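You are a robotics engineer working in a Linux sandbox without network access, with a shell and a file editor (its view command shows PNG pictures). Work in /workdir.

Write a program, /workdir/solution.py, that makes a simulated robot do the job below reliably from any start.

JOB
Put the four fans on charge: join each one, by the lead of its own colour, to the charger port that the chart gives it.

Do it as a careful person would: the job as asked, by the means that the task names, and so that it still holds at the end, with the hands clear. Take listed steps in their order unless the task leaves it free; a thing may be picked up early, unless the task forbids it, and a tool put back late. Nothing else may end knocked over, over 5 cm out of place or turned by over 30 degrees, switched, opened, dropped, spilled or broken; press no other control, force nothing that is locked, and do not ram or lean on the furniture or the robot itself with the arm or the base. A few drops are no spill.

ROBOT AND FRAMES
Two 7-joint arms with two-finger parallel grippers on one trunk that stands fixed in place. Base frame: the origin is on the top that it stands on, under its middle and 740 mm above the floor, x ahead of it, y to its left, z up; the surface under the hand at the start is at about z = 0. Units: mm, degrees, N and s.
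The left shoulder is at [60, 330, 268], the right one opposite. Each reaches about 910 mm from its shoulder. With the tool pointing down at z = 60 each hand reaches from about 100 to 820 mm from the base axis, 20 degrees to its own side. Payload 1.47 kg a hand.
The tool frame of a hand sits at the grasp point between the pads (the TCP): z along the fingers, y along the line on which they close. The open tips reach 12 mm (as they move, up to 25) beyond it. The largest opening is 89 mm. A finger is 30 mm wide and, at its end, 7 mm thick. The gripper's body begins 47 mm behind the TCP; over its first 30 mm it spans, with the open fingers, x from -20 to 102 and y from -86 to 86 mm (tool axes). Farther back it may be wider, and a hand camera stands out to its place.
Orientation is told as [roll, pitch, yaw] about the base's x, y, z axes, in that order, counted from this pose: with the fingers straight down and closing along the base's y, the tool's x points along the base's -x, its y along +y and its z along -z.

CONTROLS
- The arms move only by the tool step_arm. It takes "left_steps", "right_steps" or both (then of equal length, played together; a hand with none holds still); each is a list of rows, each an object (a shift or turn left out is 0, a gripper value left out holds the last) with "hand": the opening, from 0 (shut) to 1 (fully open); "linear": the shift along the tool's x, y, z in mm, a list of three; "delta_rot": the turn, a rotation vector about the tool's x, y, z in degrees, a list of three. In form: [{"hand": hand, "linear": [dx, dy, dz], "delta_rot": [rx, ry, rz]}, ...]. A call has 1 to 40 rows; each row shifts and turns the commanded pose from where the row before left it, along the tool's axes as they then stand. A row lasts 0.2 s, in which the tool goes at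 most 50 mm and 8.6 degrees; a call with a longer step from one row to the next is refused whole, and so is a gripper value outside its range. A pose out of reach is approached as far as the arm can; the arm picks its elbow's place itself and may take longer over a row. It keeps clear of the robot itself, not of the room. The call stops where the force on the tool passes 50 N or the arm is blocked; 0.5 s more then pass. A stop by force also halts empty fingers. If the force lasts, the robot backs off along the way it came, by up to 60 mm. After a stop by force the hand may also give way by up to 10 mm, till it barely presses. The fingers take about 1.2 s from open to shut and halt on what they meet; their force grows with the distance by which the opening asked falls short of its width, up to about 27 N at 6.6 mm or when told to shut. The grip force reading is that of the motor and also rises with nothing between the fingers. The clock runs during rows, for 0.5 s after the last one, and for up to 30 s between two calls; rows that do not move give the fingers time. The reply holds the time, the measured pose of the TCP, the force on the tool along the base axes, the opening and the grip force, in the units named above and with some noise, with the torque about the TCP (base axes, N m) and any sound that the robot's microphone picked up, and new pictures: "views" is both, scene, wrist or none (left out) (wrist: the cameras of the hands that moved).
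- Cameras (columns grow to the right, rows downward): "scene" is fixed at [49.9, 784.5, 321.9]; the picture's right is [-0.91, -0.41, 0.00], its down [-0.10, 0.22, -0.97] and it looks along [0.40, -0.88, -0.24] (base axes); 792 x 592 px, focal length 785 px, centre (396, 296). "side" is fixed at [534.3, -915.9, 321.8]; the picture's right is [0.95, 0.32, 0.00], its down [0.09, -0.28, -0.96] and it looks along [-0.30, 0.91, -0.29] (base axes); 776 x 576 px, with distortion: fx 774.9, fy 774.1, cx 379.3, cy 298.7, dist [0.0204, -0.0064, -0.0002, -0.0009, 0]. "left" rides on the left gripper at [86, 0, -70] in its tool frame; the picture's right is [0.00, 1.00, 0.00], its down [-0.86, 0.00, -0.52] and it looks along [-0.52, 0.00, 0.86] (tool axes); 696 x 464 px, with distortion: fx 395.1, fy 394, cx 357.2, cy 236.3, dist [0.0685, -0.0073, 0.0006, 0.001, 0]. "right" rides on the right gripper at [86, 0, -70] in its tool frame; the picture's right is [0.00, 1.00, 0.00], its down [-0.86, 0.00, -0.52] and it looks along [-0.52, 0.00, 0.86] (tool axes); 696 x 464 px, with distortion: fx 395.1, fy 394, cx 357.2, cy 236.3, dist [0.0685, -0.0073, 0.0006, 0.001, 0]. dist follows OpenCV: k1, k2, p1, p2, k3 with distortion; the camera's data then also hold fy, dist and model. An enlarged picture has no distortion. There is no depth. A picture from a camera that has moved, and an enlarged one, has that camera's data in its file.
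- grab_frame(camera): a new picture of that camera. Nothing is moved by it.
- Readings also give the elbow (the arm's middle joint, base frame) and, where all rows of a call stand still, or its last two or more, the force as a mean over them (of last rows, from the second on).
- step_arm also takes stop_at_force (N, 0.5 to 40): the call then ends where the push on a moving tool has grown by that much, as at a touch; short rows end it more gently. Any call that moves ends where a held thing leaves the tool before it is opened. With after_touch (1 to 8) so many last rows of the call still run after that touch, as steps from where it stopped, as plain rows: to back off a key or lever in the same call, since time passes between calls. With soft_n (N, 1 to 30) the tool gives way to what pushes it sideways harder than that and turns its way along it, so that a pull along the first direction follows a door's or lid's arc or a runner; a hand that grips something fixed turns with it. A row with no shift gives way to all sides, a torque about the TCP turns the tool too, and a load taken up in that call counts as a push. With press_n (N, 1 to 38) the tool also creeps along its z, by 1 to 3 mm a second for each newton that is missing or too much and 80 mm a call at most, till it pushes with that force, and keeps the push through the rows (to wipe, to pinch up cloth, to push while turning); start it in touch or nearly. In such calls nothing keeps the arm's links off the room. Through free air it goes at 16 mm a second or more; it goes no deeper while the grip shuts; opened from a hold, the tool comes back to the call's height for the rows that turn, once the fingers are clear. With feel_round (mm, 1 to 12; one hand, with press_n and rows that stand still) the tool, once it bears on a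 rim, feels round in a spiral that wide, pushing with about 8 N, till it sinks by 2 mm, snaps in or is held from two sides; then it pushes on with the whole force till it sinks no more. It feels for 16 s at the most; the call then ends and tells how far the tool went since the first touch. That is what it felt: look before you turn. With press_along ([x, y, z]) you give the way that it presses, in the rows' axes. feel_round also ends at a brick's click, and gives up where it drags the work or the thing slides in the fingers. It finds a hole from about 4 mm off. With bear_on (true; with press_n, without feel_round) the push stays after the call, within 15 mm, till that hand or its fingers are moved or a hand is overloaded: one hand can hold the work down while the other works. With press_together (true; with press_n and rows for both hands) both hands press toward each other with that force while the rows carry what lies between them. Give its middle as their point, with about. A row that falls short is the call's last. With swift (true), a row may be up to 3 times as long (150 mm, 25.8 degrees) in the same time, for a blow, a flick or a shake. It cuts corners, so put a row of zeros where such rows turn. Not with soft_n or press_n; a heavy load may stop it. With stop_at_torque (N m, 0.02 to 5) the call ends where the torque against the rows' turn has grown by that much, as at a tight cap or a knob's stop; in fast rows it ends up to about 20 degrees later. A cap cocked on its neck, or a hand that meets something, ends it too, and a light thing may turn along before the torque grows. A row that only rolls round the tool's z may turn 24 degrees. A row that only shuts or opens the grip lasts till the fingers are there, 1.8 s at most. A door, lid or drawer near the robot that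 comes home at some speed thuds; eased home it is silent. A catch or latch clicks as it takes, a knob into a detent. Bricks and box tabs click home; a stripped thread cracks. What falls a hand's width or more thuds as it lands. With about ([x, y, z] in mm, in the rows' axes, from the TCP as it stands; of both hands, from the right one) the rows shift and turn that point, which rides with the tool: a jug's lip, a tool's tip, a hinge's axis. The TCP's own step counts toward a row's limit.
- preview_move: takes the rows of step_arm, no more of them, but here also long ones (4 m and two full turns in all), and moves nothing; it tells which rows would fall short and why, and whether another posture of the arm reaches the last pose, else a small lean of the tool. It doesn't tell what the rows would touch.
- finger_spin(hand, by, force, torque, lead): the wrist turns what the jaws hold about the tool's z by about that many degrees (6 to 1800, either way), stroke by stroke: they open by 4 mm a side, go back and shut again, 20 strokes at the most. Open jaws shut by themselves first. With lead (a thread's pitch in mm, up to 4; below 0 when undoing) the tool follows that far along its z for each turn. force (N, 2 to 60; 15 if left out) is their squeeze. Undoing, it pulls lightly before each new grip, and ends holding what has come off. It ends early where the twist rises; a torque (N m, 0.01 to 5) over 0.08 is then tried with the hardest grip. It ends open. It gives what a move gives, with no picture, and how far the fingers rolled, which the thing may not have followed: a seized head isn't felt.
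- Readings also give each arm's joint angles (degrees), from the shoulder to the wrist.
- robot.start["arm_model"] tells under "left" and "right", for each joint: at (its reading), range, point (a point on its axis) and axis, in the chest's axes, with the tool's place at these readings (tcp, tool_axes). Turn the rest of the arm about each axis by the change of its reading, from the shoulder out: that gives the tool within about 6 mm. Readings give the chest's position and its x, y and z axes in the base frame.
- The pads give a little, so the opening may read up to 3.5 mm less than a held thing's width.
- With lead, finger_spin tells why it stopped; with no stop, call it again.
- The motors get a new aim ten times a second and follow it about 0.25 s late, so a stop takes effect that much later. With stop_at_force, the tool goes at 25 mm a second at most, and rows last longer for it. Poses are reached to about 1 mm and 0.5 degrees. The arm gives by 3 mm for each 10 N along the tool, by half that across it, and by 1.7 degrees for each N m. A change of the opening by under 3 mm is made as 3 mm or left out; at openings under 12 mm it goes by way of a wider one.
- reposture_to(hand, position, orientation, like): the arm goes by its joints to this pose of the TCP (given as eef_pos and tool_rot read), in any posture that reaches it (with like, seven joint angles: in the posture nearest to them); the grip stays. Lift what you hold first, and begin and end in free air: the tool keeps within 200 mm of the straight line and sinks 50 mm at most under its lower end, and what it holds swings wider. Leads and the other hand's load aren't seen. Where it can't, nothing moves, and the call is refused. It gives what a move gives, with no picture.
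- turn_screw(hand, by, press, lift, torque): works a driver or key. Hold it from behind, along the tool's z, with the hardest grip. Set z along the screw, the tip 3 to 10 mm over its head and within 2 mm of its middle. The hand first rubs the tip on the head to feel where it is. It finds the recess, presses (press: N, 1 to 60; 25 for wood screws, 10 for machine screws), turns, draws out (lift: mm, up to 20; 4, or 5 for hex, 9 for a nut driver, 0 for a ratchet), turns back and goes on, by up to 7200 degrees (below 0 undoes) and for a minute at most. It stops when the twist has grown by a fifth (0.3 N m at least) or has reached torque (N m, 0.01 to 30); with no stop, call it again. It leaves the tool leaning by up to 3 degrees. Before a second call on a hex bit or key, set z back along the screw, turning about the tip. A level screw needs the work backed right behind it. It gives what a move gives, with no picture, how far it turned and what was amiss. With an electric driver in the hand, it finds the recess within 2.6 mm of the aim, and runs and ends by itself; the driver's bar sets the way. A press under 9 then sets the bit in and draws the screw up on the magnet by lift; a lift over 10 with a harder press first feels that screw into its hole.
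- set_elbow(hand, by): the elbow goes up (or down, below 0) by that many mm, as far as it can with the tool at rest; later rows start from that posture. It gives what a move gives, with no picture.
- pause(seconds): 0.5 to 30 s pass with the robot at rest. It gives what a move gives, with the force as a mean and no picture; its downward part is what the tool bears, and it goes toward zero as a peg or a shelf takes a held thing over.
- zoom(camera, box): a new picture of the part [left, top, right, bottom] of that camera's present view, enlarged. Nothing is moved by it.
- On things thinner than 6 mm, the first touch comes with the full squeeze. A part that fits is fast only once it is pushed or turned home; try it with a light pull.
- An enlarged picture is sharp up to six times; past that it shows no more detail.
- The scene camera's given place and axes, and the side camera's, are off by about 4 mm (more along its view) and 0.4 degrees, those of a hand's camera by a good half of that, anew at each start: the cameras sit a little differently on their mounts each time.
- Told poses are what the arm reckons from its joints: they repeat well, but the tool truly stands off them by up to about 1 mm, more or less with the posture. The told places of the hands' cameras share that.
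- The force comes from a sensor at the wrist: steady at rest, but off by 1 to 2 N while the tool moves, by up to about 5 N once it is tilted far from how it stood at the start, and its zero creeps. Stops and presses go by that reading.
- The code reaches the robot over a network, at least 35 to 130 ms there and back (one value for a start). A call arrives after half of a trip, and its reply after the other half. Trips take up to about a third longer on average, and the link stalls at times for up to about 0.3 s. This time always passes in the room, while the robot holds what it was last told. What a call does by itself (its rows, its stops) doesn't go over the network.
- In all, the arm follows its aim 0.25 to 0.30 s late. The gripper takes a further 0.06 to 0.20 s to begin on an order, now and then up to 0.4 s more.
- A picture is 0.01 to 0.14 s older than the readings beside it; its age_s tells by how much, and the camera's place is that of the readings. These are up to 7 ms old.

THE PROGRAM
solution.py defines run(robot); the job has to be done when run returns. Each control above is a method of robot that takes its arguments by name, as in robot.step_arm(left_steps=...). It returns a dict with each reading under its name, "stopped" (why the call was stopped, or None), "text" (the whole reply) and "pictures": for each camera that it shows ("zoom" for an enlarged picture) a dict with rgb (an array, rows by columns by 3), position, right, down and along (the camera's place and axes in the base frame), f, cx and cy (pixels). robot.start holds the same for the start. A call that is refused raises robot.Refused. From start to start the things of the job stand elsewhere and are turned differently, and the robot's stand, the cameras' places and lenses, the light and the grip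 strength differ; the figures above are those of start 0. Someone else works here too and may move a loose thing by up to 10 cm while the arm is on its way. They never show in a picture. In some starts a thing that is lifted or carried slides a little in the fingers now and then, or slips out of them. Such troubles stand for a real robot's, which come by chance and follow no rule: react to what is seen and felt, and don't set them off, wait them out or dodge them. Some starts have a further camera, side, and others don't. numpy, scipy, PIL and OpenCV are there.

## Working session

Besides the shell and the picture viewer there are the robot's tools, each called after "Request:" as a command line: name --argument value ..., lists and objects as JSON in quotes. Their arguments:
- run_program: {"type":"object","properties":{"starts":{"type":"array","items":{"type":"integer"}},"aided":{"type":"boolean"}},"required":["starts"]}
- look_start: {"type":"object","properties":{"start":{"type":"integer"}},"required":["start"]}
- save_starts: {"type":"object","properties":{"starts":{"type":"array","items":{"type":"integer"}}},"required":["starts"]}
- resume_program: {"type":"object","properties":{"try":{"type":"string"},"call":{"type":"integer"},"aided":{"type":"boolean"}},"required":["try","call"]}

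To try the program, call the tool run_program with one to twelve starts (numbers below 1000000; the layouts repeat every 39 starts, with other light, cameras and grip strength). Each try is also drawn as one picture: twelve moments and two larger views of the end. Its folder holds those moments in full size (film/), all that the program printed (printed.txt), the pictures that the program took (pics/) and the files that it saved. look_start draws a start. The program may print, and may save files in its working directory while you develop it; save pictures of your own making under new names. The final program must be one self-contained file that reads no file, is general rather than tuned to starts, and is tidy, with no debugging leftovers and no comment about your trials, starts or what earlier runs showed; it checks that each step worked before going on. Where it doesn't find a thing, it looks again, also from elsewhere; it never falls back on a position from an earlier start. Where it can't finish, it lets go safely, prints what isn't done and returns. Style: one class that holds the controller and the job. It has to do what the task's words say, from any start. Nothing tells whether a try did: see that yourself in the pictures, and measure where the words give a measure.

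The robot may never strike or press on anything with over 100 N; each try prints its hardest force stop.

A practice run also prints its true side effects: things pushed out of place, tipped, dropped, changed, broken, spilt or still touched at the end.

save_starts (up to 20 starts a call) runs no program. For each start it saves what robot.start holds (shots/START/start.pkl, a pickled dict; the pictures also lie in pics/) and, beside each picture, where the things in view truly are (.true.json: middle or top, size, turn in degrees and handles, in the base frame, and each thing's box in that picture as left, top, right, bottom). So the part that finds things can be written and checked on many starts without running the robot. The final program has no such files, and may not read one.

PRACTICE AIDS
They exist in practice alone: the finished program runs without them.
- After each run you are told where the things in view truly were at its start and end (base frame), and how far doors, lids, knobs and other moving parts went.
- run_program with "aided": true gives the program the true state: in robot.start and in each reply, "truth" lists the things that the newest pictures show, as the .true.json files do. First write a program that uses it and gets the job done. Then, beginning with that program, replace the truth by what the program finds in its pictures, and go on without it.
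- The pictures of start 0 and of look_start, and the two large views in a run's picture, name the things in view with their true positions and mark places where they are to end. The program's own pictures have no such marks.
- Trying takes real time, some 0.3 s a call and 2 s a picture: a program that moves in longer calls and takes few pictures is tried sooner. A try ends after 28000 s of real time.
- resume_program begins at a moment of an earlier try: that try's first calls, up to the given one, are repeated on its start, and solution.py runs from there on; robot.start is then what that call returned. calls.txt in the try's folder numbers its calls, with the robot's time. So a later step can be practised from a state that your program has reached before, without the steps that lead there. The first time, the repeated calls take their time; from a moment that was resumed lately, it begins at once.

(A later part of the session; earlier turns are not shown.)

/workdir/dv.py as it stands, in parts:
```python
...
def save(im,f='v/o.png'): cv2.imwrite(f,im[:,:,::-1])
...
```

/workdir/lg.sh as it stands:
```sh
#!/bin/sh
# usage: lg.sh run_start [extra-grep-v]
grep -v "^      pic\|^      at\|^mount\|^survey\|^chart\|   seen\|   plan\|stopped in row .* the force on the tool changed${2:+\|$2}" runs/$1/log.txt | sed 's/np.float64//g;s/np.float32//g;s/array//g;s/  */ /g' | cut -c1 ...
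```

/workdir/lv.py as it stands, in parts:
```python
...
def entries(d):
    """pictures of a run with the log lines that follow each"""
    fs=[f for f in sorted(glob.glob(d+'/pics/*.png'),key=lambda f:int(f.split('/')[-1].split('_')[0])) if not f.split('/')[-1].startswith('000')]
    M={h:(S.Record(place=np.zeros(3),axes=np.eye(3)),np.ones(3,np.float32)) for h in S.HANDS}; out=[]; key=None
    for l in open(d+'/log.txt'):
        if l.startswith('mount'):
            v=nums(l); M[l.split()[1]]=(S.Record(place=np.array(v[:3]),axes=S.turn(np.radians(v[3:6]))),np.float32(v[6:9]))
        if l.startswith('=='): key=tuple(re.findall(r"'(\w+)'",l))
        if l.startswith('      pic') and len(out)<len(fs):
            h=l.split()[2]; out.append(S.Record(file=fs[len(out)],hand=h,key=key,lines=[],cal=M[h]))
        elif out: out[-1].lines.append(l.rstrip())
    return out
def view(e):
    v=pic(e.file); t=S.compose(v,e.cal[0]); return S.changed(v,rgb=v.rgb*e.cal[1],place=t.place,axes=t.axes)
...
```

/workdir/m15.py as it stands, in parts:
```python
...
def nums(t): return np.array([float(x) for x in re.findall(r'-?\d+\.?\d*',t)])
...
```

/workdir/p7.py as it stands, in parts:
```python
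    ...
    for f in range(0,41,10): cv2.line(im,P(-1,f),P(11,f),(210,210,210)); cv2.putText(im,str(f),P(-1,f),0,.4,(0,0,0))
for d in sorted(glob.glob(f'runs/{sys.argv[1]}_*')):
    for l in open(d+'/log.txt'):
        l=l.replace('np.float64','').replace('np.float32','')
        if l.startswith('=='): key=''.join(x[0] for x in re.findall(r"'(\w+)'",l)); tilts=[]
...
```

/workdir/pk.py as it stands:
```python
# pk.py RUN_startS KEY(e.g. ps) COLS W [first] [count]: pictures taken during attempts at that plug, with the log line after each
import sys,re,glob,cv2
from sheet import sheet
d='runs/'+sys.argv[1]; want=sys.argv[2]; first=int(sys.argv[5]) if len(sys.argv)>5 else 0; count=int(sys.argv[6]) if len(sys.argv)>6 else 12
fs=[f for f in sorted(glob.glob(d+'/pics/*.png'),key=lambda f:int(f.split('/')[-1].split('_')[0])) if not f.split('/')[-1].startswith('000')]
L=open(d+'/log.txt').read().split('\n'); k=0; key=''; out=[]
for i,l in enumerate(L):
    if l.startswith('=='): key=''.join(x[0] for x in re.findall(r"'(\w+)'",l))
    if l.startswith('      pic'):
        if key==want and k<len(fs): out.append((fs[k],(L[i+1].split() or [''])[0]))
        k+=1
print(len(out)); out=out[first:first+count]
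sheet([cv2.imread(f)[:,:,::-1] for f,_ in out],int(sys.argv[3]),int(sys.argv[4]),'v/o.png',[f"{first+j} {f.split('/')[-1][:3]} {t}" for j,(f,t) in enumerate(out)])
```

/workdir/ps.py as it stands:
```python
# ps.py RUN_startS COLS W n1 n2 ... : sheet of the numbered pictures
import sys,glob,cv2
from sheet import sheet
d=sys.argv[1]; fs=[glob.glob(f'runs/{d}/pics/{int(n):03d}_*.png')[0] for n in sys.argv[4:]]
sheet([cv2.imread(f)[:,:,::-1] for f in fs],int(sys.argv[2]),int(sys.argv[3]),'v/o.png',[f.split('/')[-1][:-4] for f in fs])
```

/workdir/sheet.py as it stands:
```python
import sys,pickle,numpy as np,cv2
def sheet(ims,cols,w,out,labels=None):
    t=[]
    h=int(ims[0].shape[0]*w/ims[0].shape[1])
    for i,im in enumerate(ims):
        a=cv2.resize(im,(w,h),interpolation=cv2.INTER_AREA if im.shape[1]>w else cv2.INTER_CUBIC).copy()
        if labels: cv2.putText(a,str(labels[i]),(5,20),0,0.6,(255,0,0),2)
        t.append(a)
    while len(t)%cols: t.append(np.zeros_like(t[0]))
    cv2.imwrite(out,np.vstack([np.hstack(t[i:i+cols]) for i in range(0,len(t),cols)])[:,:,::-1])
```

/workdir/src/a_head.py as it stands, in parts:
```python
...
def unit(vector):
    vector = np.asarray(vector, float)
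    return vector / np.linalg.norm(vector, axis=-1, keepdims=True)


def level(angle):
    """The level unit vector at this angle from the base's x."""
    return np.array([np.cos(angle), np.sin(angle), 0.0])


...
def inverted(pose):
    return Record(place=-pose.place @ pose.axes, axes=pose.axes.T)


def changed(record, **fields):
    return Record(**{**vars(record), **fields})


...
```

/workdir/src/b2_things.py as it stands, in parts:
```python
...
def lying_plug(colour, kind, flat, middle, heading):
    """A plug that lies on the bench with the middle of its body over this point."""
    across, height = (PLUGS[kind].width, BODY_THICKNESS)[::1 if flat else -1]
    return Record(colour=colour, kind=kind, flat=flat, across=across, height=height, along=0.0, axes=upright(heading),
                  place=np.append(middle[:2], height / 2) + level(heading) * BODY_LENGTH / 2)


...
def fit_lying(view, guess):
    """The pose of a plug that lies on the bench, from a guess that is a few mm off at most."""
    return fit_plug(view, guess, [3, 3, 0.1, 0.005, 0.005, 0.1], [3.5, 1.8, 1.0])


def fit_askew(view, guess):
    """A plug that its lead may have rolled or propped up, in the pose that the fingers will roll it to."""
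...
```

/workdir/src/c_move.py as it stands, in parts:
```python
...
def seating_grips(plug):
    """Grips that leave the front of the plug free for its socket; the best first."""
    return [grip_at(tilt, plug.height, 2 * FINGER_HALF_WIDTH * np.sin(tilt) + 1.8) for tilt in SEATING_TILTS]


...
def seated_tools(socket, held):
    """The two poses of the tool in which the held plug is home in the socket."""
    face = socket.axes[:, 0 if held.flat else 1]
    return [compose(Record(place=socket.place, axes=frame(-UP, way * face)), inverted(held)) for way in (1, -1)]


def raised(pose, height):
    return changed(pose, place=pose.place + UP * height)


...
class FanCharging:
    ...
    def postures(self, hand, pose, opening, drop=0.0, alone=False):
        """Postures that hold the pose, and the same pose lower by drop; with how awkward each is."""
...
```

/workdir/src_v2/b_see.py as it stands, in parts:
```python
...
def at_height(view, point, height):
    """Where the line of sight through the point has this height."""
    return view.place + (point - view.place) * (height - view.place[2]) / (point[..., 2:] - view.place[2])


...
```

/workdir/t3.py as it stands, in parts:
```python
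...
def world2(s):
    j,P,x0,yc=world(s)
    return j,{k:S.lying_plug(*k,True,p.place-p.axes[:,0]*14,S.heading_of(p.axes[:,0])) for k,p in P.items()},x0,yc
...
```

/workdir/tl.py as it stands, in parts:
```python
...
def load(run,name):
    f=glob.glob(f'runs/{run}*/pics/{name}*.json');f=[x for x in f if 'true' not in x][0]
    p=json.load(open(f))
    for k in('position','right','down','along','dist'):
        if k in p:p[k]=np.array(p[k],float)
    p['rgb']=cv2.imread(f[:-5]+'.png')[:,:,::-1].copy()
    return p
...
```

```bash
cd /workdir; ./lg.sh 016_start21 "feed\|tight\|slot\| push \|shut\|depth\|socket \[\|heard: snap\|inspect" | cut -c1-150| tail -62;  ./lg.sh 016_start16 "feed\|tight\|slot\| push \|shut\|depth\|socket \[\|heard: snap\|inspect" | cut -c1-150| tail -14
```

```text
 pushed -2.61 True -1.02 1.4 12.8 -7.31 [ 2.06 -0.3 -0.81]
== ('yellow', 'large') 267 388.0 62.94
 close large True [ 33.35 -136.03 4.5 ] -155.53 0.0 1.0
 touch [ 0.18 -0.1 -1.01] [0.1 0. 0.8]
 pushed -1.32 True -0.93 1.78 14.0 -9.37 [-1.07 0.55 -0.27]
== ('blue', 'small') 314 446.9 67.94
 awkward no hand can take it where it lies
 pieces 2389 [ 102.48 -246.93 4.49] [(([ 127., -249., 4.]), 26, -172), (([ 141., -248., 6.]), 40, -180), (([ 155., -249., 4.]), 53, 179), (([ 170., -2
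 touch [ 0.35 -0.22 -5.34] [0.5 0.4 0.2]
 lay [ 206.84 -325.21 4.5 ] 160.0 [ 244.75 -339.01 50.7 ]
 laid [-1.25 0.41 -1.4 ] [0.5 0.5 0. ]
SETBACK ('blue', 'small') no hand can take it where it lies
== ('blue', 'small') 357 517.2 84.38
 close small True [ 192.27 -339.95 4.5 ] -176.13 0.0 1.0
 touch [ 0.41 -0.53 -0.61] [0.8 0.6 0.8]
 pushed -1.17 True -1.38 1.63 15.3 -8.5 [ 0.89 -1.07 -2. ]
== ('blue', 'large') 407 588.1 89.54
 close large True [ 105.94 -197.12 4.5 ] -178.47 0.0 1.0
 touch [ 0.18 -0.01 -1.11] [0.4 0.7 0.6]
 pushed -1.0 True -1.42 1.9 15.7 -9.96 [-1.26 -0.51 -0.76]
== ('pink', 'small') 460 657.5 94.79
 awkward no hand can take it where it lies
 pieces 2708 [ 45.97 413.56 4.51] [(([ 62., 408., 16.]), 21, 167), (([ 72., 412., 7.]), 28, 169), (([ 88., 410., 7.]), 41, 171), (([102., 408., 7.]), 
 touch [ 0.01 0.67 -4.23] [0.7 0.2 0.4]
 touch [ 0.58 -0.38 -3.58] [0.8 0. 0.7]
 lay [176. 390. 4.5] 180.0 [290.25 390. 49.9 ]
 laid [0.45 0.4 0.5 ] [0.4 0.2 0.1]
SETBACK ('pink', 'small') no hand can take it where it lies
== ('pink', 'small') 521 754.0 113.95
 close small True [163.35 399.68 4.5 ] 165.96 0.0 1.0
 touch [ 0.28 0.02 -0.71] [1.2 0. 0.9]
SETBACK ('pink', 'small') its socket could not be reached
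 lay [176.84 424.79 4.5 ] 160.0 [205.78 414.22 95.6 ]
 laid [-0.08 -0.32 0.1 ] [0.9 0.3 0.1]
== ('pink', 'small') 550 811.8 133.16
 close small True [176.84 424.98 4.5 ] 156.73 0.0 1.0
 touch [ 0.59 -0.27 -0.81] [ 1.2 -0.3 0.9]
SETBACK ('pink', 'small') its socket could not be reached
 lay [176.84 424.79 4.5 ] 160.0 [206.39 414.46 96.4 ]
 laid [ 0.41 -0.16 0.1 ] [1.2 0. 0.2]
== ('pink', 'large') 579 869.1 153.35
 awkward no hand can take it where it lies
 close large True [ 52.46 462.7 4.5 ] 175.0 0.0 1.0
 touch [-0.16 0.15 -0.83] [ 0.3 -0.3 0.5]
 lay [176.84 514.79 4.5 ] 160.0 [177.74 514.46 50.6 ]
 laid [ 0.86 -0.46 -0.8 ] [ 0.2 -0.7 -0.6]
SETBACK ('pink', 'large') no hand can take it where it lies
== ('pink', 'large') 609 939.1 179.41
 close large True [176.63 514.64 4.5 ] 160.88 0.0 1.0
 touch [ 0.09 -0.03 -0.71] [ 0.9 -0.1 0.8]
SETBACK ('pink', 'large') its socket could not be reached
 lay [176.84 514.79 4.5 ] 160.0 [205.99 503.88 95.8 ]
 laid [0.01 0.72 0.2 ] [ 1.1 -0.1 0.3]
== ('pink', 'large') 636 993.9 200.08
 close large True [177.32 514.13 4.5 ] 161.13 0.0 1.0
 touch [-0.21 -0.42 -0.97] [ 1. -0.4 0.6]
 pushed 0.08 True -1.18 1.67 13.0 -9.13 [-0.12 -0.07 0.07]
== ('pink', 'small') 685 1062.8 207.0
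 awkward no hand can take it where it lies
 close small True [182.56 431.97 4.5 ] 67.84 0.0 1.0
 touch [-0.27 -0.21 -0.53] [-0.7 -0.2 1. ]
 lay [252.43 403.79 4.5 ] 80.0 [252.29 402.99 51. ]
== ('pink', 'large') 616 991.0 157.34
 awkward no hand can take it where it lies
 close large True [248.74 403.72 4.5 ] 99.33 0.0 1.0
 touch [-0.22 0.38 -0.73] [-0.4 -0.3 -0.3]
 no good spot 210
 lay [247.57 403.79 4.5 ] 100.0 [247.58 403.74 50.4 ]
 laid [ 0.32 -0.14 -0.3 ] [-0.1 -0.4 -1. ]
SETBACK ('pink', 'large') no hand can take it where it lies
== ('pink', 'large') 640 1052.9 189.44
 awkward it could not be taken
 pieces 1130 [246.91 403.87 4.53] [(([252., 387., 16.]), 24, 78), (([249., 368., 4.]), 37, 108), (([252., 354., 4.]), 49, 97), (([253., 340., 4.]), 62
 touch [ 0.46 0.21 -2.75] [-0.6 -0.4 -0.1]
 no good spot 19
 lay [247.57 373.79 4.5 ] 100.0 [256.1 325.43 50.2 ]
```

```bash
cd /workdir; cat > p8.py <<'E'
from lv import *
import sys
rows=[]
for d in sorted(glob.glob(f'runs/{sys.argv[1]}_*')):
    acc=None
    for e in entries(d):
        for l in e.lines:
            l=l.replace('np.float64','').replace('np.float32','')
            if l.startswith('   shut'): acc=np.zeros(3); fits=[]; tr=[]
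            if l.startswith('   tight'):
                v=nums(l); fits.append(np.r_[acc+v[:3],v[3]]); 
                if v[3]>0.55: acc=acc+v[:3]
                ty=np.array(json.load(open(e.file[:-4]+'.json'))['right']); hand=e.hand
            if l.startswith('   pushed') and 'True' in l:
                v=nums(l); 
                # held y = tool y
                rows.append([int(d.split('start')[1]),hand=='left',e.key[1]=='large',acc[1],fits[0][1],fits[-1][1],fits[-1][3],v[-3:]@ty,acc[0],v[1],v[-1],abs(ty[1])])
r=np.array(rows,float); r=r[r[:,-1]>.9]
np.save('v/p8.npy',r)
print(len(r)); y0=r[:,7]-r[:,3]  # offset had y=0 been assumed (two signs)
for n,a in (('used',r[:,7]),('minus',r[:,7]-r[:,3]),('plus',r[:,7]+r[:,3]),('first fit',r[:,7]+r[:,3]-r[:,4]),('last fit',r[:,7]+r[:,3]-r[:,5])): print(n,a.mean().round(2),a.std().round(2),np.abs(a).max().round(2))
z=r[:,7]+r[:,3]
for s in np.unique(r[:,0]):
    print(int(s),*[f"{'LR'[1-h]} {z[(r[:,0]==s)&(r[:,1]==h)].round(1)} fit {r[(r[:,0]==s)&(r[:,1]==h),5].round(1)}" for h in (1,0)])
print('met',r[:,9].std(),(r[:,9]-r[:,8]).std(),(r[:,9]+r[:,8]).std())
E
python3 p8.py 016
```

```text
63
used 0.02 0.53 1.69
minus 0.09 0.91 2.24
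plus -0.05 0.74 2.04
first fit 0.13 0.81 1.86
last fit 0.04 0.43 0.87
0 L [ 0.3 -0.4  0.5  0.1] fit [ 0.  -0.2  0.1 -0.2] R [-0.1  1.  -0.4  1.2] fit [0.2 0.6 0.  0.8]
1 L [ 0.2  0.7 -0.   0.4] fit [ 0.1  1.  -0.   0.6] R [-0.5  0.3  0.3  0.5] fit [ 0.1  0.1 -0.6 -0.2]
2 L [ 0.1 -0.3] fit [ 0.5 -0.8] R [-0.3  0.3 -0.4] fit [-0.4 -0.1  0. ]
3 L [-0.9 -0.6 -0.9 -0.3] fit [-0.1  0.1 -0.  -0.4] R [-1.1 -0.7 -0.5 -0.5] fit [-0.4 -0.9 -0.6 -0.6]
6 L [-2.  -1.5] fit [-2.  -1.8] R [1.5 1.3 1.8] fit [1.5 1.5 1. ]
8 L [-0.3 -0.   1.1  0.4 -0.4] fit [-0.2 -0.1  1.1 -0.4 -0.4] R [-0.3] fit [0.1]
11 L [ 0.4 -0.1  0.3 -0.4] fit [-0.3 -0.3 -0.6 -0.4] R [-0.2  0.2 -0.   0. ] fit [-0.4 -0.3 -0.4  0. ]
16 L [ 0.6 -0.5  0.3] fit [-0.1 -0.8 -0.1] R [1.2] fit [1.2]
21 L [0.9 0.1] fit [1.1 0.1] R [ 0.1 -1.2 -1.4 -1.1 -1. ] fit [-0.3 -0.6 -0.9 -0.7 -1.5]
23 L [ 0.3 -0.7  0.1] fit [ 0.5 -0.2  0.2] R [-0.7] fit [-0.2]
met 0.7409312642357558 0.8482443148866164 0.9964197688510187
```

```bash
cd /workdir; grep -l "def world2" *.py; cat t3.py | head -40; awk '/== \(.pink., .small.\) 521/,/SETBACK/' runs/016_start21/log.txt | sed 's/np.float64//g;s/np.float32//g;s/array//g;s/  */ /g' | cut -c1-150;  awk '/== \(.pink., .large.\) 609/,/SETBACK/' runs/016_start21/log.txt | sed 's/np.float64//g;s/np.float32//g;s/array//g;s/  */ /g' | grep "plan\| at "| cut -c1-150
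```

```text
t3.py
from m14 import *
S.log=lambda *a:None
def world2(s):
    j,P,x0,yc=world(s)
    return j,{k:S.lying_plug(*k,True,p.place-p.axes[:,0]*14,S.heading_of(p.axes[:,0])) for k,p in P.items()},x0,yc
if __name__=='__main__':
  for s in (0,2,21):
    j,P,x0,yc=world2(s); j.other_leads=np.array([[400.,0,0]])
    for key in [('teal','large'),('yellow','large'),('pink','large'),('blue','large'),('pink','small'),('blue','small'),('teal','small'),('yellow','small')]:
        if key in P:
            t=time.time(); pl=next(j.pick_plans(P[key],j.sockets[key]),None); o=f'{s} {key} {P[key].place[:2].round()} {pl and (pl[0],round(np.degrees(pl[1].tilt)))} {time.time()-t:.1f}'
            if not pl:
                t=time.time(); pl=next(j.pick_plans(P[key],None),None); o+=f' carry {pl and (pl[0],round(np.degrees(pl[1].tilt)))} {time.time()-t:.1f}'
                if pl:
                    j.held=S.changed(P[key],key=key,hand=pl[0],**vars(S.inverted(pl[1]))); j.state=dict(j.state); j.state[pl[0]+'_eef_pos']=list(P[key].place+[0,0,80])
                    for sp in S.islice(j.free_spots(),4): o+=f'\n      {sp.place.round()} {np.degrees(S.heading_of(sp.axes[:,0])):.0f} {any(j.pick_plans(sp,j.sockets[key]))} {time.time()-t:.1f}'
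                    j.held=None
            print(o,flush=True)
        j.seated.add(key)
== ('pink', 'small') 521 754.0 113.95
 at 522 left 755.8 [271. 391. 226.] [ 39. 2. -55. 124. 0. 111. 149.] 3.0 [0.3 0.1 0.1]
 at 523 left 757.3 [243. 393. 307.] [ 13. -35. -18. 132. -11. 109. 154.] 0.0 [0.7 0.1 0. ]
 at 524 left 758.3 [233. 393. 300.] [ 6. -43. -7. 140. -14. 104. 156.] 0.0 [1.2 0.1 0.2]
 pic 526 left
 seen pink small True [162.4 400.25 4.52] 165.27 [1. 0.42 0.61]
 seen pink large True [ 50.23 462.75 4.5 ] 174.31 [0.56 0.97 0.59]
 plan left 27.0 0.88 [ 68. 21. -67. 147. -2. 85. 158.] [ 62. -7. -43. 129. 4. 81. 18.]
 at 528 left 764.9 [217. 393. 278.] [ 27. -28. -32. 134. -12. 115. 157.] 3.0 [0.7 0.3 0. ]
 at 529 left 766.5 [200. 392. 185.] [ 55. 4. -59. 139. -11. 107. 158.] 4.0 [0.8 0.1 0.2]
 at 530 left 767.8 [192. 392. 96.] [ 68. 21. -67. 147. -2. 85. 158.] 1.0 [1. 0.2 0.4]
 pic 532 left
 close small True [163.35 399.68 4.5 ] 165.96 0.0 1.0
 # 538 step_arm [] stopped in row 9 (left hand): the force on the tool changed by as much as was asked; the commanded pose now lies on the row's line,
 touch [ 0.28 0.02 -0.71] [1.2 0. 0.9]
 shut [-0.22 0.02 0.59] [0.8 0.3 0.2] 12.9
 pic 542 left
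 tight [ 0.06 -0.27 -0.01] 0.61 (([-16.31, -0.07, 0.11]), 90)
SETBACK ('pink', 'small') its socket could not be reached
 at 610 left 941.0 [200. 514. 240.] [ -7. -59. -63. 144. -5. 87. -131.] 1.0 [-0.4 -0.5 -0.1]
 at 611 left 942.4 [222. 515. 308.] [ 24. -57. -51. 126. -20. 108. -145.] 0.0 [ 0.2 -0.5 0.4]
 at 612 left 943.5 [233. 515. 300.] [ 40. -56. -52. 124. -30. 117. -153.] 1.0 [ 0.1 -0.2 0.2]
 plan left 27.0 4.41 [ 84. -81. -93. 134. -59. 140. -150.] [157. -76. -48. 162. -63. 110. -40.]
 at 616 left 950.6 [222. 510. 278.] [ 58. -62. -58. 124. -36. 130. -152.] 0.0 [ 0.3 -0.2 0.3]
 at 617 left 951.9 [209. 505. 140.] [ 81. -77. -85. 134. -53. 140. -151.] 1.0 [1. 0. 0.2]
 at 618 left 952.9 [206. 504. 96.] [ 84. -81. -93. 134. -59. 140. -150.] 2.0 [ 0.9 -0.4 0.2]
```

```bash
cd /workdir; cat > m22.py <<'E'
from t3 import *
import sys
for s in map(int,sys.argv[1:]):
    j,P,x0,yc=world2(s); print('start',s,x0,yc)
    for c in ('teal','yellow','pink','blue'):
        for kind in ('small','large'):
            key=c,kind; o=f'  {c[0]}{kind[0]}'
            for flat in (True,False):
                p=S.lying_plug(c,kind,flat,np.zeros(3),0); o+=' |'
                for g in S.seating_grips(p):
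                    held=S.changed(p,**vars(S.inverted(g))); w=[]
                    for tool in S.seated_tools(j.sockets[key],held):
                        cs=[j.postures(h,S.raised(tool,S.SOCKET_HOVER),held.across+9,S.SOCKET_HOVER,True)[1] for h in S.HANDS]
                        w.append(''.join('-' if not len(x) else str(min(int(x.min()),9)) for x in cs))
                    o+=' '+'/'.join(w)
            print(o,flush=True); j.seated.add(key)
E
python3 m22.py 16 21 23 0
```

```text
start 16 282.0 -50.0
  ts | 00/00 00/00 00/00 --/00 | 00/00 00/00 00/00 10/01
  tl | 00/-- 00/-- 00/-- --/-- | -0/-- -0/-- --/-- --/--
  ys | 00/02 00/02 00/02 --/02 | 00/02 00/02 00/03 00/0-
  yl | 01/0- 00/0- 00/0- --/-2 | 20/-- 00/-- 10/-- --/--
  ps | 00/20 00/20 00/30 --/-0 | 20/00 20/00 30/00 -0/00
  pl | --/-- --/-- --/-- --/-- | --/-- -0/-- -0/-- -0/--
  bs | 00/0- 00/0- 00/-- --/-- | 00/-- 00/-- 00/-- 00/-2
  bl | 00/-- 00/-- 00/-- --/-- | --/0- --/-- --/-- --/--
start 21 332.0 50.0
  ts | 00/10 00/10 00/10 --/20 | 00/00 00/00 00/00 10/00
  tl | 00/-0 00/-0 00/-0 --/-0 | --/00 --/00 --/00 --/--
  ys | 00/00 00/00 00/00 --/00 | 00/00 10/00 00/00 00/00
  yl | 00/-- 00/-- 00/-- --/-- | 00/0- 10/0- 10/0- --/0-
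  ps | 00/-0 00/-0 00/-0 --/-- | 1-/00 1-/00 0-/00 0-/00
  pl | --/30 --/30 --/30 --/2- | -0/-- --/-- --/-- --/--
  bs | 00/01 00/01 00/01 --/02 | 00/00 10/00 00/00 00/01
  bl | 00/-- 00/-- 00/-- --/-- | -0/01 -0/01 -0/02 -0/03
start 23 432.0 150.0
  ts | 0-/00 0-/10 0-/10 --/20 | 0-/00 0-/00 0-/00 0-/00
  tl | 00/-- 00/-- 00/-- --/-- | --/00 --/00 3-/00 2-/--
  ys | 00/00 00/00 00/00 --/00 | 00/00 00/00 0-/00 0-/00
  yl | 00/00 00/00 00/00 --/10 | 10/00 10/00 20/00 --/00
  ps | 0-/10 0-/20 0-/30 --/-0 | 0-/00 0-/00 0-/00 0-/00
  pl | --/-0 --/-- --/-- --/-- | -0/-- --/-- --/-- 3-/--
  bs | 00/00 00/00 00/00 --/00 | 00/00 00/00 00/00 00/00
  bl | 00/-0 00/-0 00/-0 --/-0 | -0/00 -0/00 -0/00 -0/00
start 0 432.0 -50.0
  ts | 00/00 00/00 00/00 --/00 | 00/00 00/00 00/00 00/00
  tl | 00/00 00/00 00/00 --/00 | 10/00 10/00 10/00 20/--
  ys | 00/00 00/00 00/00 --/00 | 00/00 00/00 00/-0 00/-0
  yl | 00/0- 00/0- 00/0- --/0- | 00/0- 00/0- 00/0- --/--
  ps | 00/00 00/00 0-/00 --/00 | 00/00 00/00 0-/00 0-/00
  pl | --/00 --/00 --/00 --/00 | 00/-- 10/-- 10/-- 10/--
  bs | -0/00 -0/01 -0/01 --/02 | 00/-0 00/-0 00/-0 00/-0
  bl | 00/01 00/01 00/01 --/01 | 00/01 00/02 00/02 00/0-
```

```bash
cd /workdir; ls runs/016_start2/pics | sed -n 1,14p | tr '\n' ' '; echo
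cat > m23.py <<'E'
from lv import *
import sys
for d in sorted(glob.glob(f'runs/{sys.argv[1]}_*')):
    for e in entries(d):
        if e.lines and e.lines[0].startswith('   close'):
            l=e.lines[0].replace('np.float64',''); v=nums(l); flat='True' in l
            V=view(e); mid=v[:3]-S.level(np.radians(v[3]))*14; mid=S.at_height(V,mid,4.5 if flat else 7)
            g=S.lying_plug(*e.key,flat,mid,np.radians(v[3])); f=S.fit_lying(V,g); a=S.fit_askew(V,f)
            if f.support<.93 or abs(a.axes[2,0])>1e-6 or a.flat!=f.flat: print(d.split('start')[1],e.file.split('/')[-1][:3],e.key,flat,'lying',f.support.round(2),'askew',a.support.round(2),a.flat,a.place[2].round(1),np.degrees(a.axes[2,0]).round(),'view el',np.degrees(np.arcsin(-S.unit(mid-V.place)[2])).round())
            else: print(end='.')
E
python3 m23.py 016
```

```text
000_left.json 000_left.png 000_right.json 000_right.png 000_scene.json 000_scene.png 000_side.json 000_side.png 006_left.json 006_left.png 012_right.json 012_right.png 018_left.json 018_left.png 
............1 315 ('blue', 'small') True lying 1.0 askew 1.0 True 4.5 -5.0 view el 79.0
.......11 355 ('yellow', 'large') True lying 1.0 askew 1.0 True 1.9 -10.0 view el 81.0
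11 364 ('yellow', 'large') True lying 0.86 askew 0.95 True 6.9 12.0 view el 74.0
...............2 363 ('pink', 'small') True lying 1.0 askew 1.0 True 5.5 -8.0 view el 79.0
2 367 ('pink', 'small') True lying 1.0 askew 1.0 True 6.7 1.0 view el 84.0
2 372 ('pink', 'small') True lying 1.0 askew 1.0 True 5.8 -8.0 view el 78.0
2 510 ('pink', 'small') True lying 0.71 askew 0.78 True 4.5 0.0 view el 77.0
2 540 ('pink', 'small') True lying 0.58 askew 0.56 True 5.8 -4.0 view el 79.0
................23 276 ('teal', 'large') True lying 0.96 askew 0.99 True 5.8 10.0 view el 80.0
......23 683 ('blue', 'small') True lying 0.64 askew 0.98 True 11.2 -24.0 view el 79.0
23 691 ('blue', 'small') True lying 0.55 askew 1.0 True 14.0 -2.0 view el 66.0
23 700 ('blue', 'small') False lying 0.56 askew 0.98 False 9.2 -14.0 view el 73.0
.....3 554 ('yellow', 'large') True lying 1.0 askew 1.0 True 4.9 -5.0 view el 78.0
..........6 311 ('blue', 'small') True lying 1.0 askew 1.0 True 3.6 -6.0 view el 81.0
6 322 ('blue', 'small') False lying 0.53 askew 0.94 False 3.5 -4.0 view el 78.0
6 326 ('blue', 'small') True lying 0.9 askew 0.93 True 7.2 10.0 view el 72.0
...6 478 ('blue', 'small') True lying 1.0 askew 1.0 True 3.2 -8.0 view el 81.0
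6 483 ('blue', 'small') False lying 0.51 askew 0.92 False 3.6 -4.0 view el 76.0
6 489 ('blue', 'small') True lying 0.9 askew 0.93 True 7.5 10.0 view el 71.0
..6 599 ('blue', 'small') True lying 1.0 askew 1.0 True 3.5 -6.0 view el 81.0
6 603 ('blue', 'small') False lying 0.53 askew 0.97 False 3.1 -8.0 view el 77.0
6 608 ('blue', 'small') True lying 0.9 askew 0.94 True 7.4 10.0 view el 72.0
........8 664 ('blue', 'small') False lying 0.57 askew 0.6 False 4.7 -5.0 view el 77.0
.....
```

```bash
cd /workdir && cp -r src src_v3 2>/dev/null; cat build.sh; wc -l src/*.py; cat src/a_head.py
```

```text
#!/bin/sh
cd /workdir && cat src/a_head.py src/b_see.py src/b2_things.py src/c_move.py ${1:-src/d_job.py} > solution.py && python -m pyflakes solution.py 2>/dev/null; python -c "import solution"
  222 src/a_head.py
  328 src/b2_things.py
  163 src/b_see.py
  409 src/c_move.py
  518 src/d_job.py
 1640 total
"""Puts four hand fans on charge, each by the lead of its colour, at the port that the chart names.

The hand cameras find the fans, the charger, the chart and the plugs. A plug is pinched by its
sides with the hand aslant, turned nose down, measured in the fingers against its socket and
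pushed home until it snaps. Lengths are in mm, forces in N; angles are in radians unless named
otherwise.
"""
from contextlib import suppress
from itertools import compress, islice
from types import SimpleNamespace as Record

import cv2
import numpy as np
from scipy.ndimage import gaussian_filter1d
from scipy.optimize import least_squares
from scipy.sparse.csgraph import dijkstra
from scipy.spatial import ConvexHull, cKDTree
from scipy.spatial.transform import Rotation

HANDS = ("left", "right")
SIDE = {"left": 1, "right": -1}
UP = np.array([0.0, 0.0, 1.0])
FINGERS_DOWN = np.diag([-1.0, 1.0, -1.0])

# For each colour: its range of hue (degrees), its least saturation, and the weights of red, green
# and blue that make it stand out from the bench and from grey things.
COLOURS = {"pink": Record(hue=(310, 365), saturation=0.17, weights=(1.0, -1.0, 0.0)),
           "teal": Record(hue=(176, 192), saturation=0.33, weights=(-1.0, 0.0, 1.0)),
           "yellow": Record(hue=(34, 68), saturation=0.33, weights=(0.5, 0.5, -1.0)),
           "blue": Record(hue=(207, 235), saturation=0.28, weights=(0.0, -1.0, 1.0))}

# A plug's frame lies in the middle of its body's front face: x towards the nose, and z upwards as
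# it lay on the bench, flat or on its side. "slot" is the breadth and length of its socket.
PLUGS = {"large": Record(width=17.0, nose=9.0, slot=(5.6, 13.3)),
         "small": Record(width=13.0, nose=6.5, slot=(5.0, 10.9))}
BODY_LENGTH, BODY_THICKNESS, BODY_ROUNDING, BOOT_LENGTH, CORD_THICKNESS = 28.0, 9.0, 2.0, 10.0, 3.5
PORT_COUNT, PORT_PITCH, CHARGER_TOP = 6, 36.0, 30.0
CHARGER_HALF, PORT_OFFSET = (36.0, 120.0), 10.0
FAN_TOP, FAN_HEAD_OFFSET, FAN_HEAD_RADIUS, HANDLE_LENGTH, HANDLE_HALF_WIDTH = 42.2, 56.0, 46.0, 65.0, 17.5
# The chart leans back; its rows are counted up from its foot, their icons left of its middle.
CHART_LEAN, CHART_HALF_WIDTH, CHART_LENGTH = np.radians(31.0), 211.0, 310.0
CHART_ROWS, ICON_OFFSET, DIGIT_HEIGHT = (51.5, 110.5, 170.0, 229.0), 166.0, 34.0
DIGITS = {1: "...### ###### ###### ..#### ..#### ..#### ..#### ..#### ..#### ..####",
          2: ".####. ###### ##..## ##..## ...### ..###. ..##.. .##... ###### ######",
          3: ".####. ###### ##..## ....## ..###. ..#### ....## ##..## ###### .####.",
          4: "..###. ..###. .####. .####. .#.##. ##.##. ###### ###### ...##. ...##.",
          5: "###### ###### ##.... #####. ###### ....## ....## ##..## ###### .####.",
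          6: ".####. ###### ##..## ##.... #####. ###### ##..## ##..## ###### .####."}

FULL_OPENING = 88.8
FINGER_HALF_WIDTH, FINGER_TIP = 15.0, 25.0
# The edges of the open finger at +y that its hand's camera sees against the background.
FINGER_EDGES = np.array([[(-14.1, 44.64, -10), (-14.1, 44.64, 8)], [(-11, 44.64, 11.02), (12, 44.64, 11.02)],
                         [(15, 47.5, 11.31), (15, 51.5, 11.31)], [(15, 52.57, 10), (15, 52.57, -1)],
                         [(12, 55.67, -8), (12, 55.67, -22)]])
# How far the fingers slant down to a lying plug, and how high the hand hovers over its work.
SEATING_TILTS, CARRYING_TILTS = np.radians([27.0, 32.0, 38.0, 45.0]), np.radians([60.0, 90.0, 35.0, 20.0])
PICK_HOVER, SOCKET_HOVER = 70.0, 110.0
# How far a plug may be taken from the socket of its other end, with its lead still slack.
SLACK_REACH = 330.0
# The robot refuses to take a hand nearer than this to the axis of an arm's column.
COLUMN_KEEP_OUT = 84.0
# Where a slot is felt for, along the direction that the camera measures worst.
PROBES = (0.0, 1.2, -1.2, 2.4, -2.4, 3.6, -3.6)
PROBING_FORCE, SEATING_FORCE = 7.0, 30.0
MOST_ATTEMPTS = 9
EASY_POSTURE = np.radians([60.0, 0.0, -40.0, 125.0, 0.0, 80.0])


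# ---------------------------------------------------------------------------------------------
# Geometry

def unit(vector):
    vector = np.asarray(vector, float)
    return vector / np.linalg.norm(vector, axis=-1, keepdims=True)


def level(angle):
    """The level unit vector at this angle from the base's x."""
    return np.array([np.cos(angle), np.sin(angle), 0.0])


def frame(x, z):
    """The axes (as columns) with this x and with z as near as can be to the given one."""
    x = unit(x)
    y = unit(np.cross(z, x))
    return np.stack([x, y, np.cross(x, y)], 1)


def upright(heading):
    return frame(level(heading), UP)


def heading_of(vector):
    return np.arctan2(vector[1], vector[0])


def turn(vector):
    return Rotation.from_rotvec(vector).as_matrix()


def turn_between(first, second):
    """The rotation vector, in the first frame's axes, that takes it to the second."""
    return Rotation.from_matrix(first.T @ second).as_rotvec()


def compose(outer, inner):
    """The pose inner, given in the frame of the pose outer, in the frame that outer is given in."""
    return changed(inner, place=outer.place + outer.axes @ inner.place, axes=outer.axes @ inner.axes)


def inverted(pose):
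    return Record(place=-pose.place @ pose.axes, axes=pose.axes.T)


def changed(record, **fields):
    return Record(**{**vars(record), **fields})


def prism(middle, half, axes=None, rounding=0.0):
    """An obstacle: a box whose outline in x and y is grown by the rounding."""
    return np.concatenate([middle, half, [rounding], (np.eye(3) if axes is None else axes).ravel()])


def distance_to(prisms, points):
    """The signed distance from each point to the nearest prism."""
    nearest = np.full(points.shape[:-1], np.inf)
    for solid in prisms:
        gap = np.abs((points - solid[:3]) @ solid[7:].reshape(3, 3)) - solid[3:6]
        flat = (np.hypot(np.maximum(gap[..., 0], 0), np.maximum(gap[..., 1], 0))
                + np.minimum(np.maximum(gap[..., 0], gap[..., 1]), 0) - solid[6])
        nearest = np.minimum(nearest, np.hypot(np.maximum(flat, 0), np.maximum(gap[..., 2], 0))
                             + np.minimum(np.maximum(flat, gap[..., 2]), 0))
    return nearest


# ---------------------------------------------------------------------------------------------
# The arm

def arm_chain(model, chest, chest_axes):
    """The joints of one arm in the base frame."""
    axes = unit(np.array(model["axis"]) @ chest_axes)
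    cross = np.array([np.cross(np.eye(3), axis) for axis in axes])
    tool = np.array(model["tool_axes"]) @ chest_axes
    low, high = np.radians(model["range"]).T
    return Record(zero=np.radians(model["at"]), low=low, high=high, axes=axes, cross=cross,
                  points=np.array(model["point"]) @ chest_axes + chest,
                  tcp=np.array(model["tcp"]) @ chest_axes + chest, tool=frame(tool[0], tool[2]))


def forward(chain, joints):
    """The TCP, the tool's axes, the joints' places and their axes, for any number of postures."""
    change = joints - chain.zero
    spin = np.broadcast_to(np.eye(3), joints.shape[:-1] + (3, 3))
    shift = np.zeros(joints.shape[:-1] + (3,))
    points, axes = [], []
    for i, cross in enumerate(chain.cross):
        points.append(spin @ chain.points[i] + shift)
        axes.append(spin @ chain.axes[i])
        angle = change[..., i, None, None]
        spin = spin @ (np.eye(3) + np.sin(angle) * cross + (1 - np.cos(angle)) * (cross @ cross))
        shift = points[-1] - spin @ chain.points[i]
    return spin @ chain.tcp + shift, spin @ chain.tool, np.stack(points, -2), np.stack(axes, -2)


def inverse(chain, joints, position, tool=None, rounds=25):
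    """Moves each posture to the pose (to the position alone without tool); tells which arrived.

    The last joint is left free to pass its range.
    """
    for remaining in range(rounds, -1, -1):
        tcp, now, points, axes = forward(chain, joints)
        error = (position - tcp) / 300
        jacobian = np.cross(axes, tcp[:, None] - points) / 300
        if tool is not None:
            twist = Rotation.from_matrix(tool @ now.swapaxes(1, 2)).as_rotvec()
            error, jacobian = np.hstack([error, twist]), np.concatenate([jacobian, axes], 2)
        arrived = np.linalg.norm(error, axis=1) < 1e-3
        if arrived.all() or not remaining:
            return joints, arrived
        damped = jacobian.swapaxes(1, 2) @ jacobian + 1e-3 * np.eye(error.shape[1])
        step = (jacobian @ np.linalg.solve(damped, error[..., None]))[..., 0]
        joints = joints + step * np.minimum(1, 0.5 / (np.abs(step).max(1, keepdims=True) + 1e-9))
        joints[:, :6] = np.clip(joints[:, :6], chain.low[:6], chain.high[:6])


def joint_margin(chain, joints):
    return np.minimum(joints - chain.low, chain.high - joints).min(-1)


def hand_spheres(opening):
    """Spheres (x, y, z, radius in the tool's frame) that cover the hand, with a margin."""
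    half = opening / 2
    paired = [(x, half + 3.5, z, 3.5) for x in (-11.5, 0, 11.5) for z in (21.5, 8, -6)]
    paired += [(0, half + 7, 11, 7), (0, half + 8, -4, 9), (0, half + 17, -22, 14),
               (0, half / 2 + 35, -40, 14), (6, 24, -62, 30), (4, 22, -95, 35), (1, 14, -130, 41),
               (-43, 9, -89, 19), (-43, 9, -109, 19)]
    single = [(93, 0, -81, 22), (72, 0, -97, 11), (52, 0, -110, 11),
              (0, 0, -170, 48), (0, 0, -210, 52), (0, 0, -250, 56)]
    return np.array(paired + [(x, -y, z, r) for x, y, z, r in paired] + single, float)


def arm_spheres(points):
    """The middles and radii of spheres that cover the forearm and the elbow."""
    elbow, wrist = points[..., 3, None, :], points[..., 5, None, :]
    share = np.array([0.0, 0.25, 0.5, 0.75, 1.0])[:, None]
    return wrist + share * (elbow - wrist), np.array([72.0, 68.0, 62.0, 75.0, 100.0])


def robot_solids(chains):
    """The robot's fixed parts: the mast between the arms and their columns."""
    lean = np.radians(15.0)
    pole = np.array([-np.sin(lean), 0, np.cos(lean)])
    solids = [prism([0, 0, 21], [0, 0, 21], rounding=56), prism([0, 0, 65], [0, 0, 25], rounding=48),
              prism([-18, 0, 99], [96, 30, 12]),
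              prism(np.array([-3, 0, 110]) + 400 * pole, [0, 0, 400], frame(np.cross([0, 1, 0], pole), pole), 24)]
    for chain in chains:
        x, y, z = chain.points[0]
        solids += [prism([x, y, 6], [0, 0, 6], rounding=64), prism([x - 65, y, 35], [30, 25, 25]),
                   prism([x, y, z / 2], [0, 0, z / 2], rounding=48),
                   prism([x, y, z - 5], [0, 0, 55], rounding=62)]
    return solids
```

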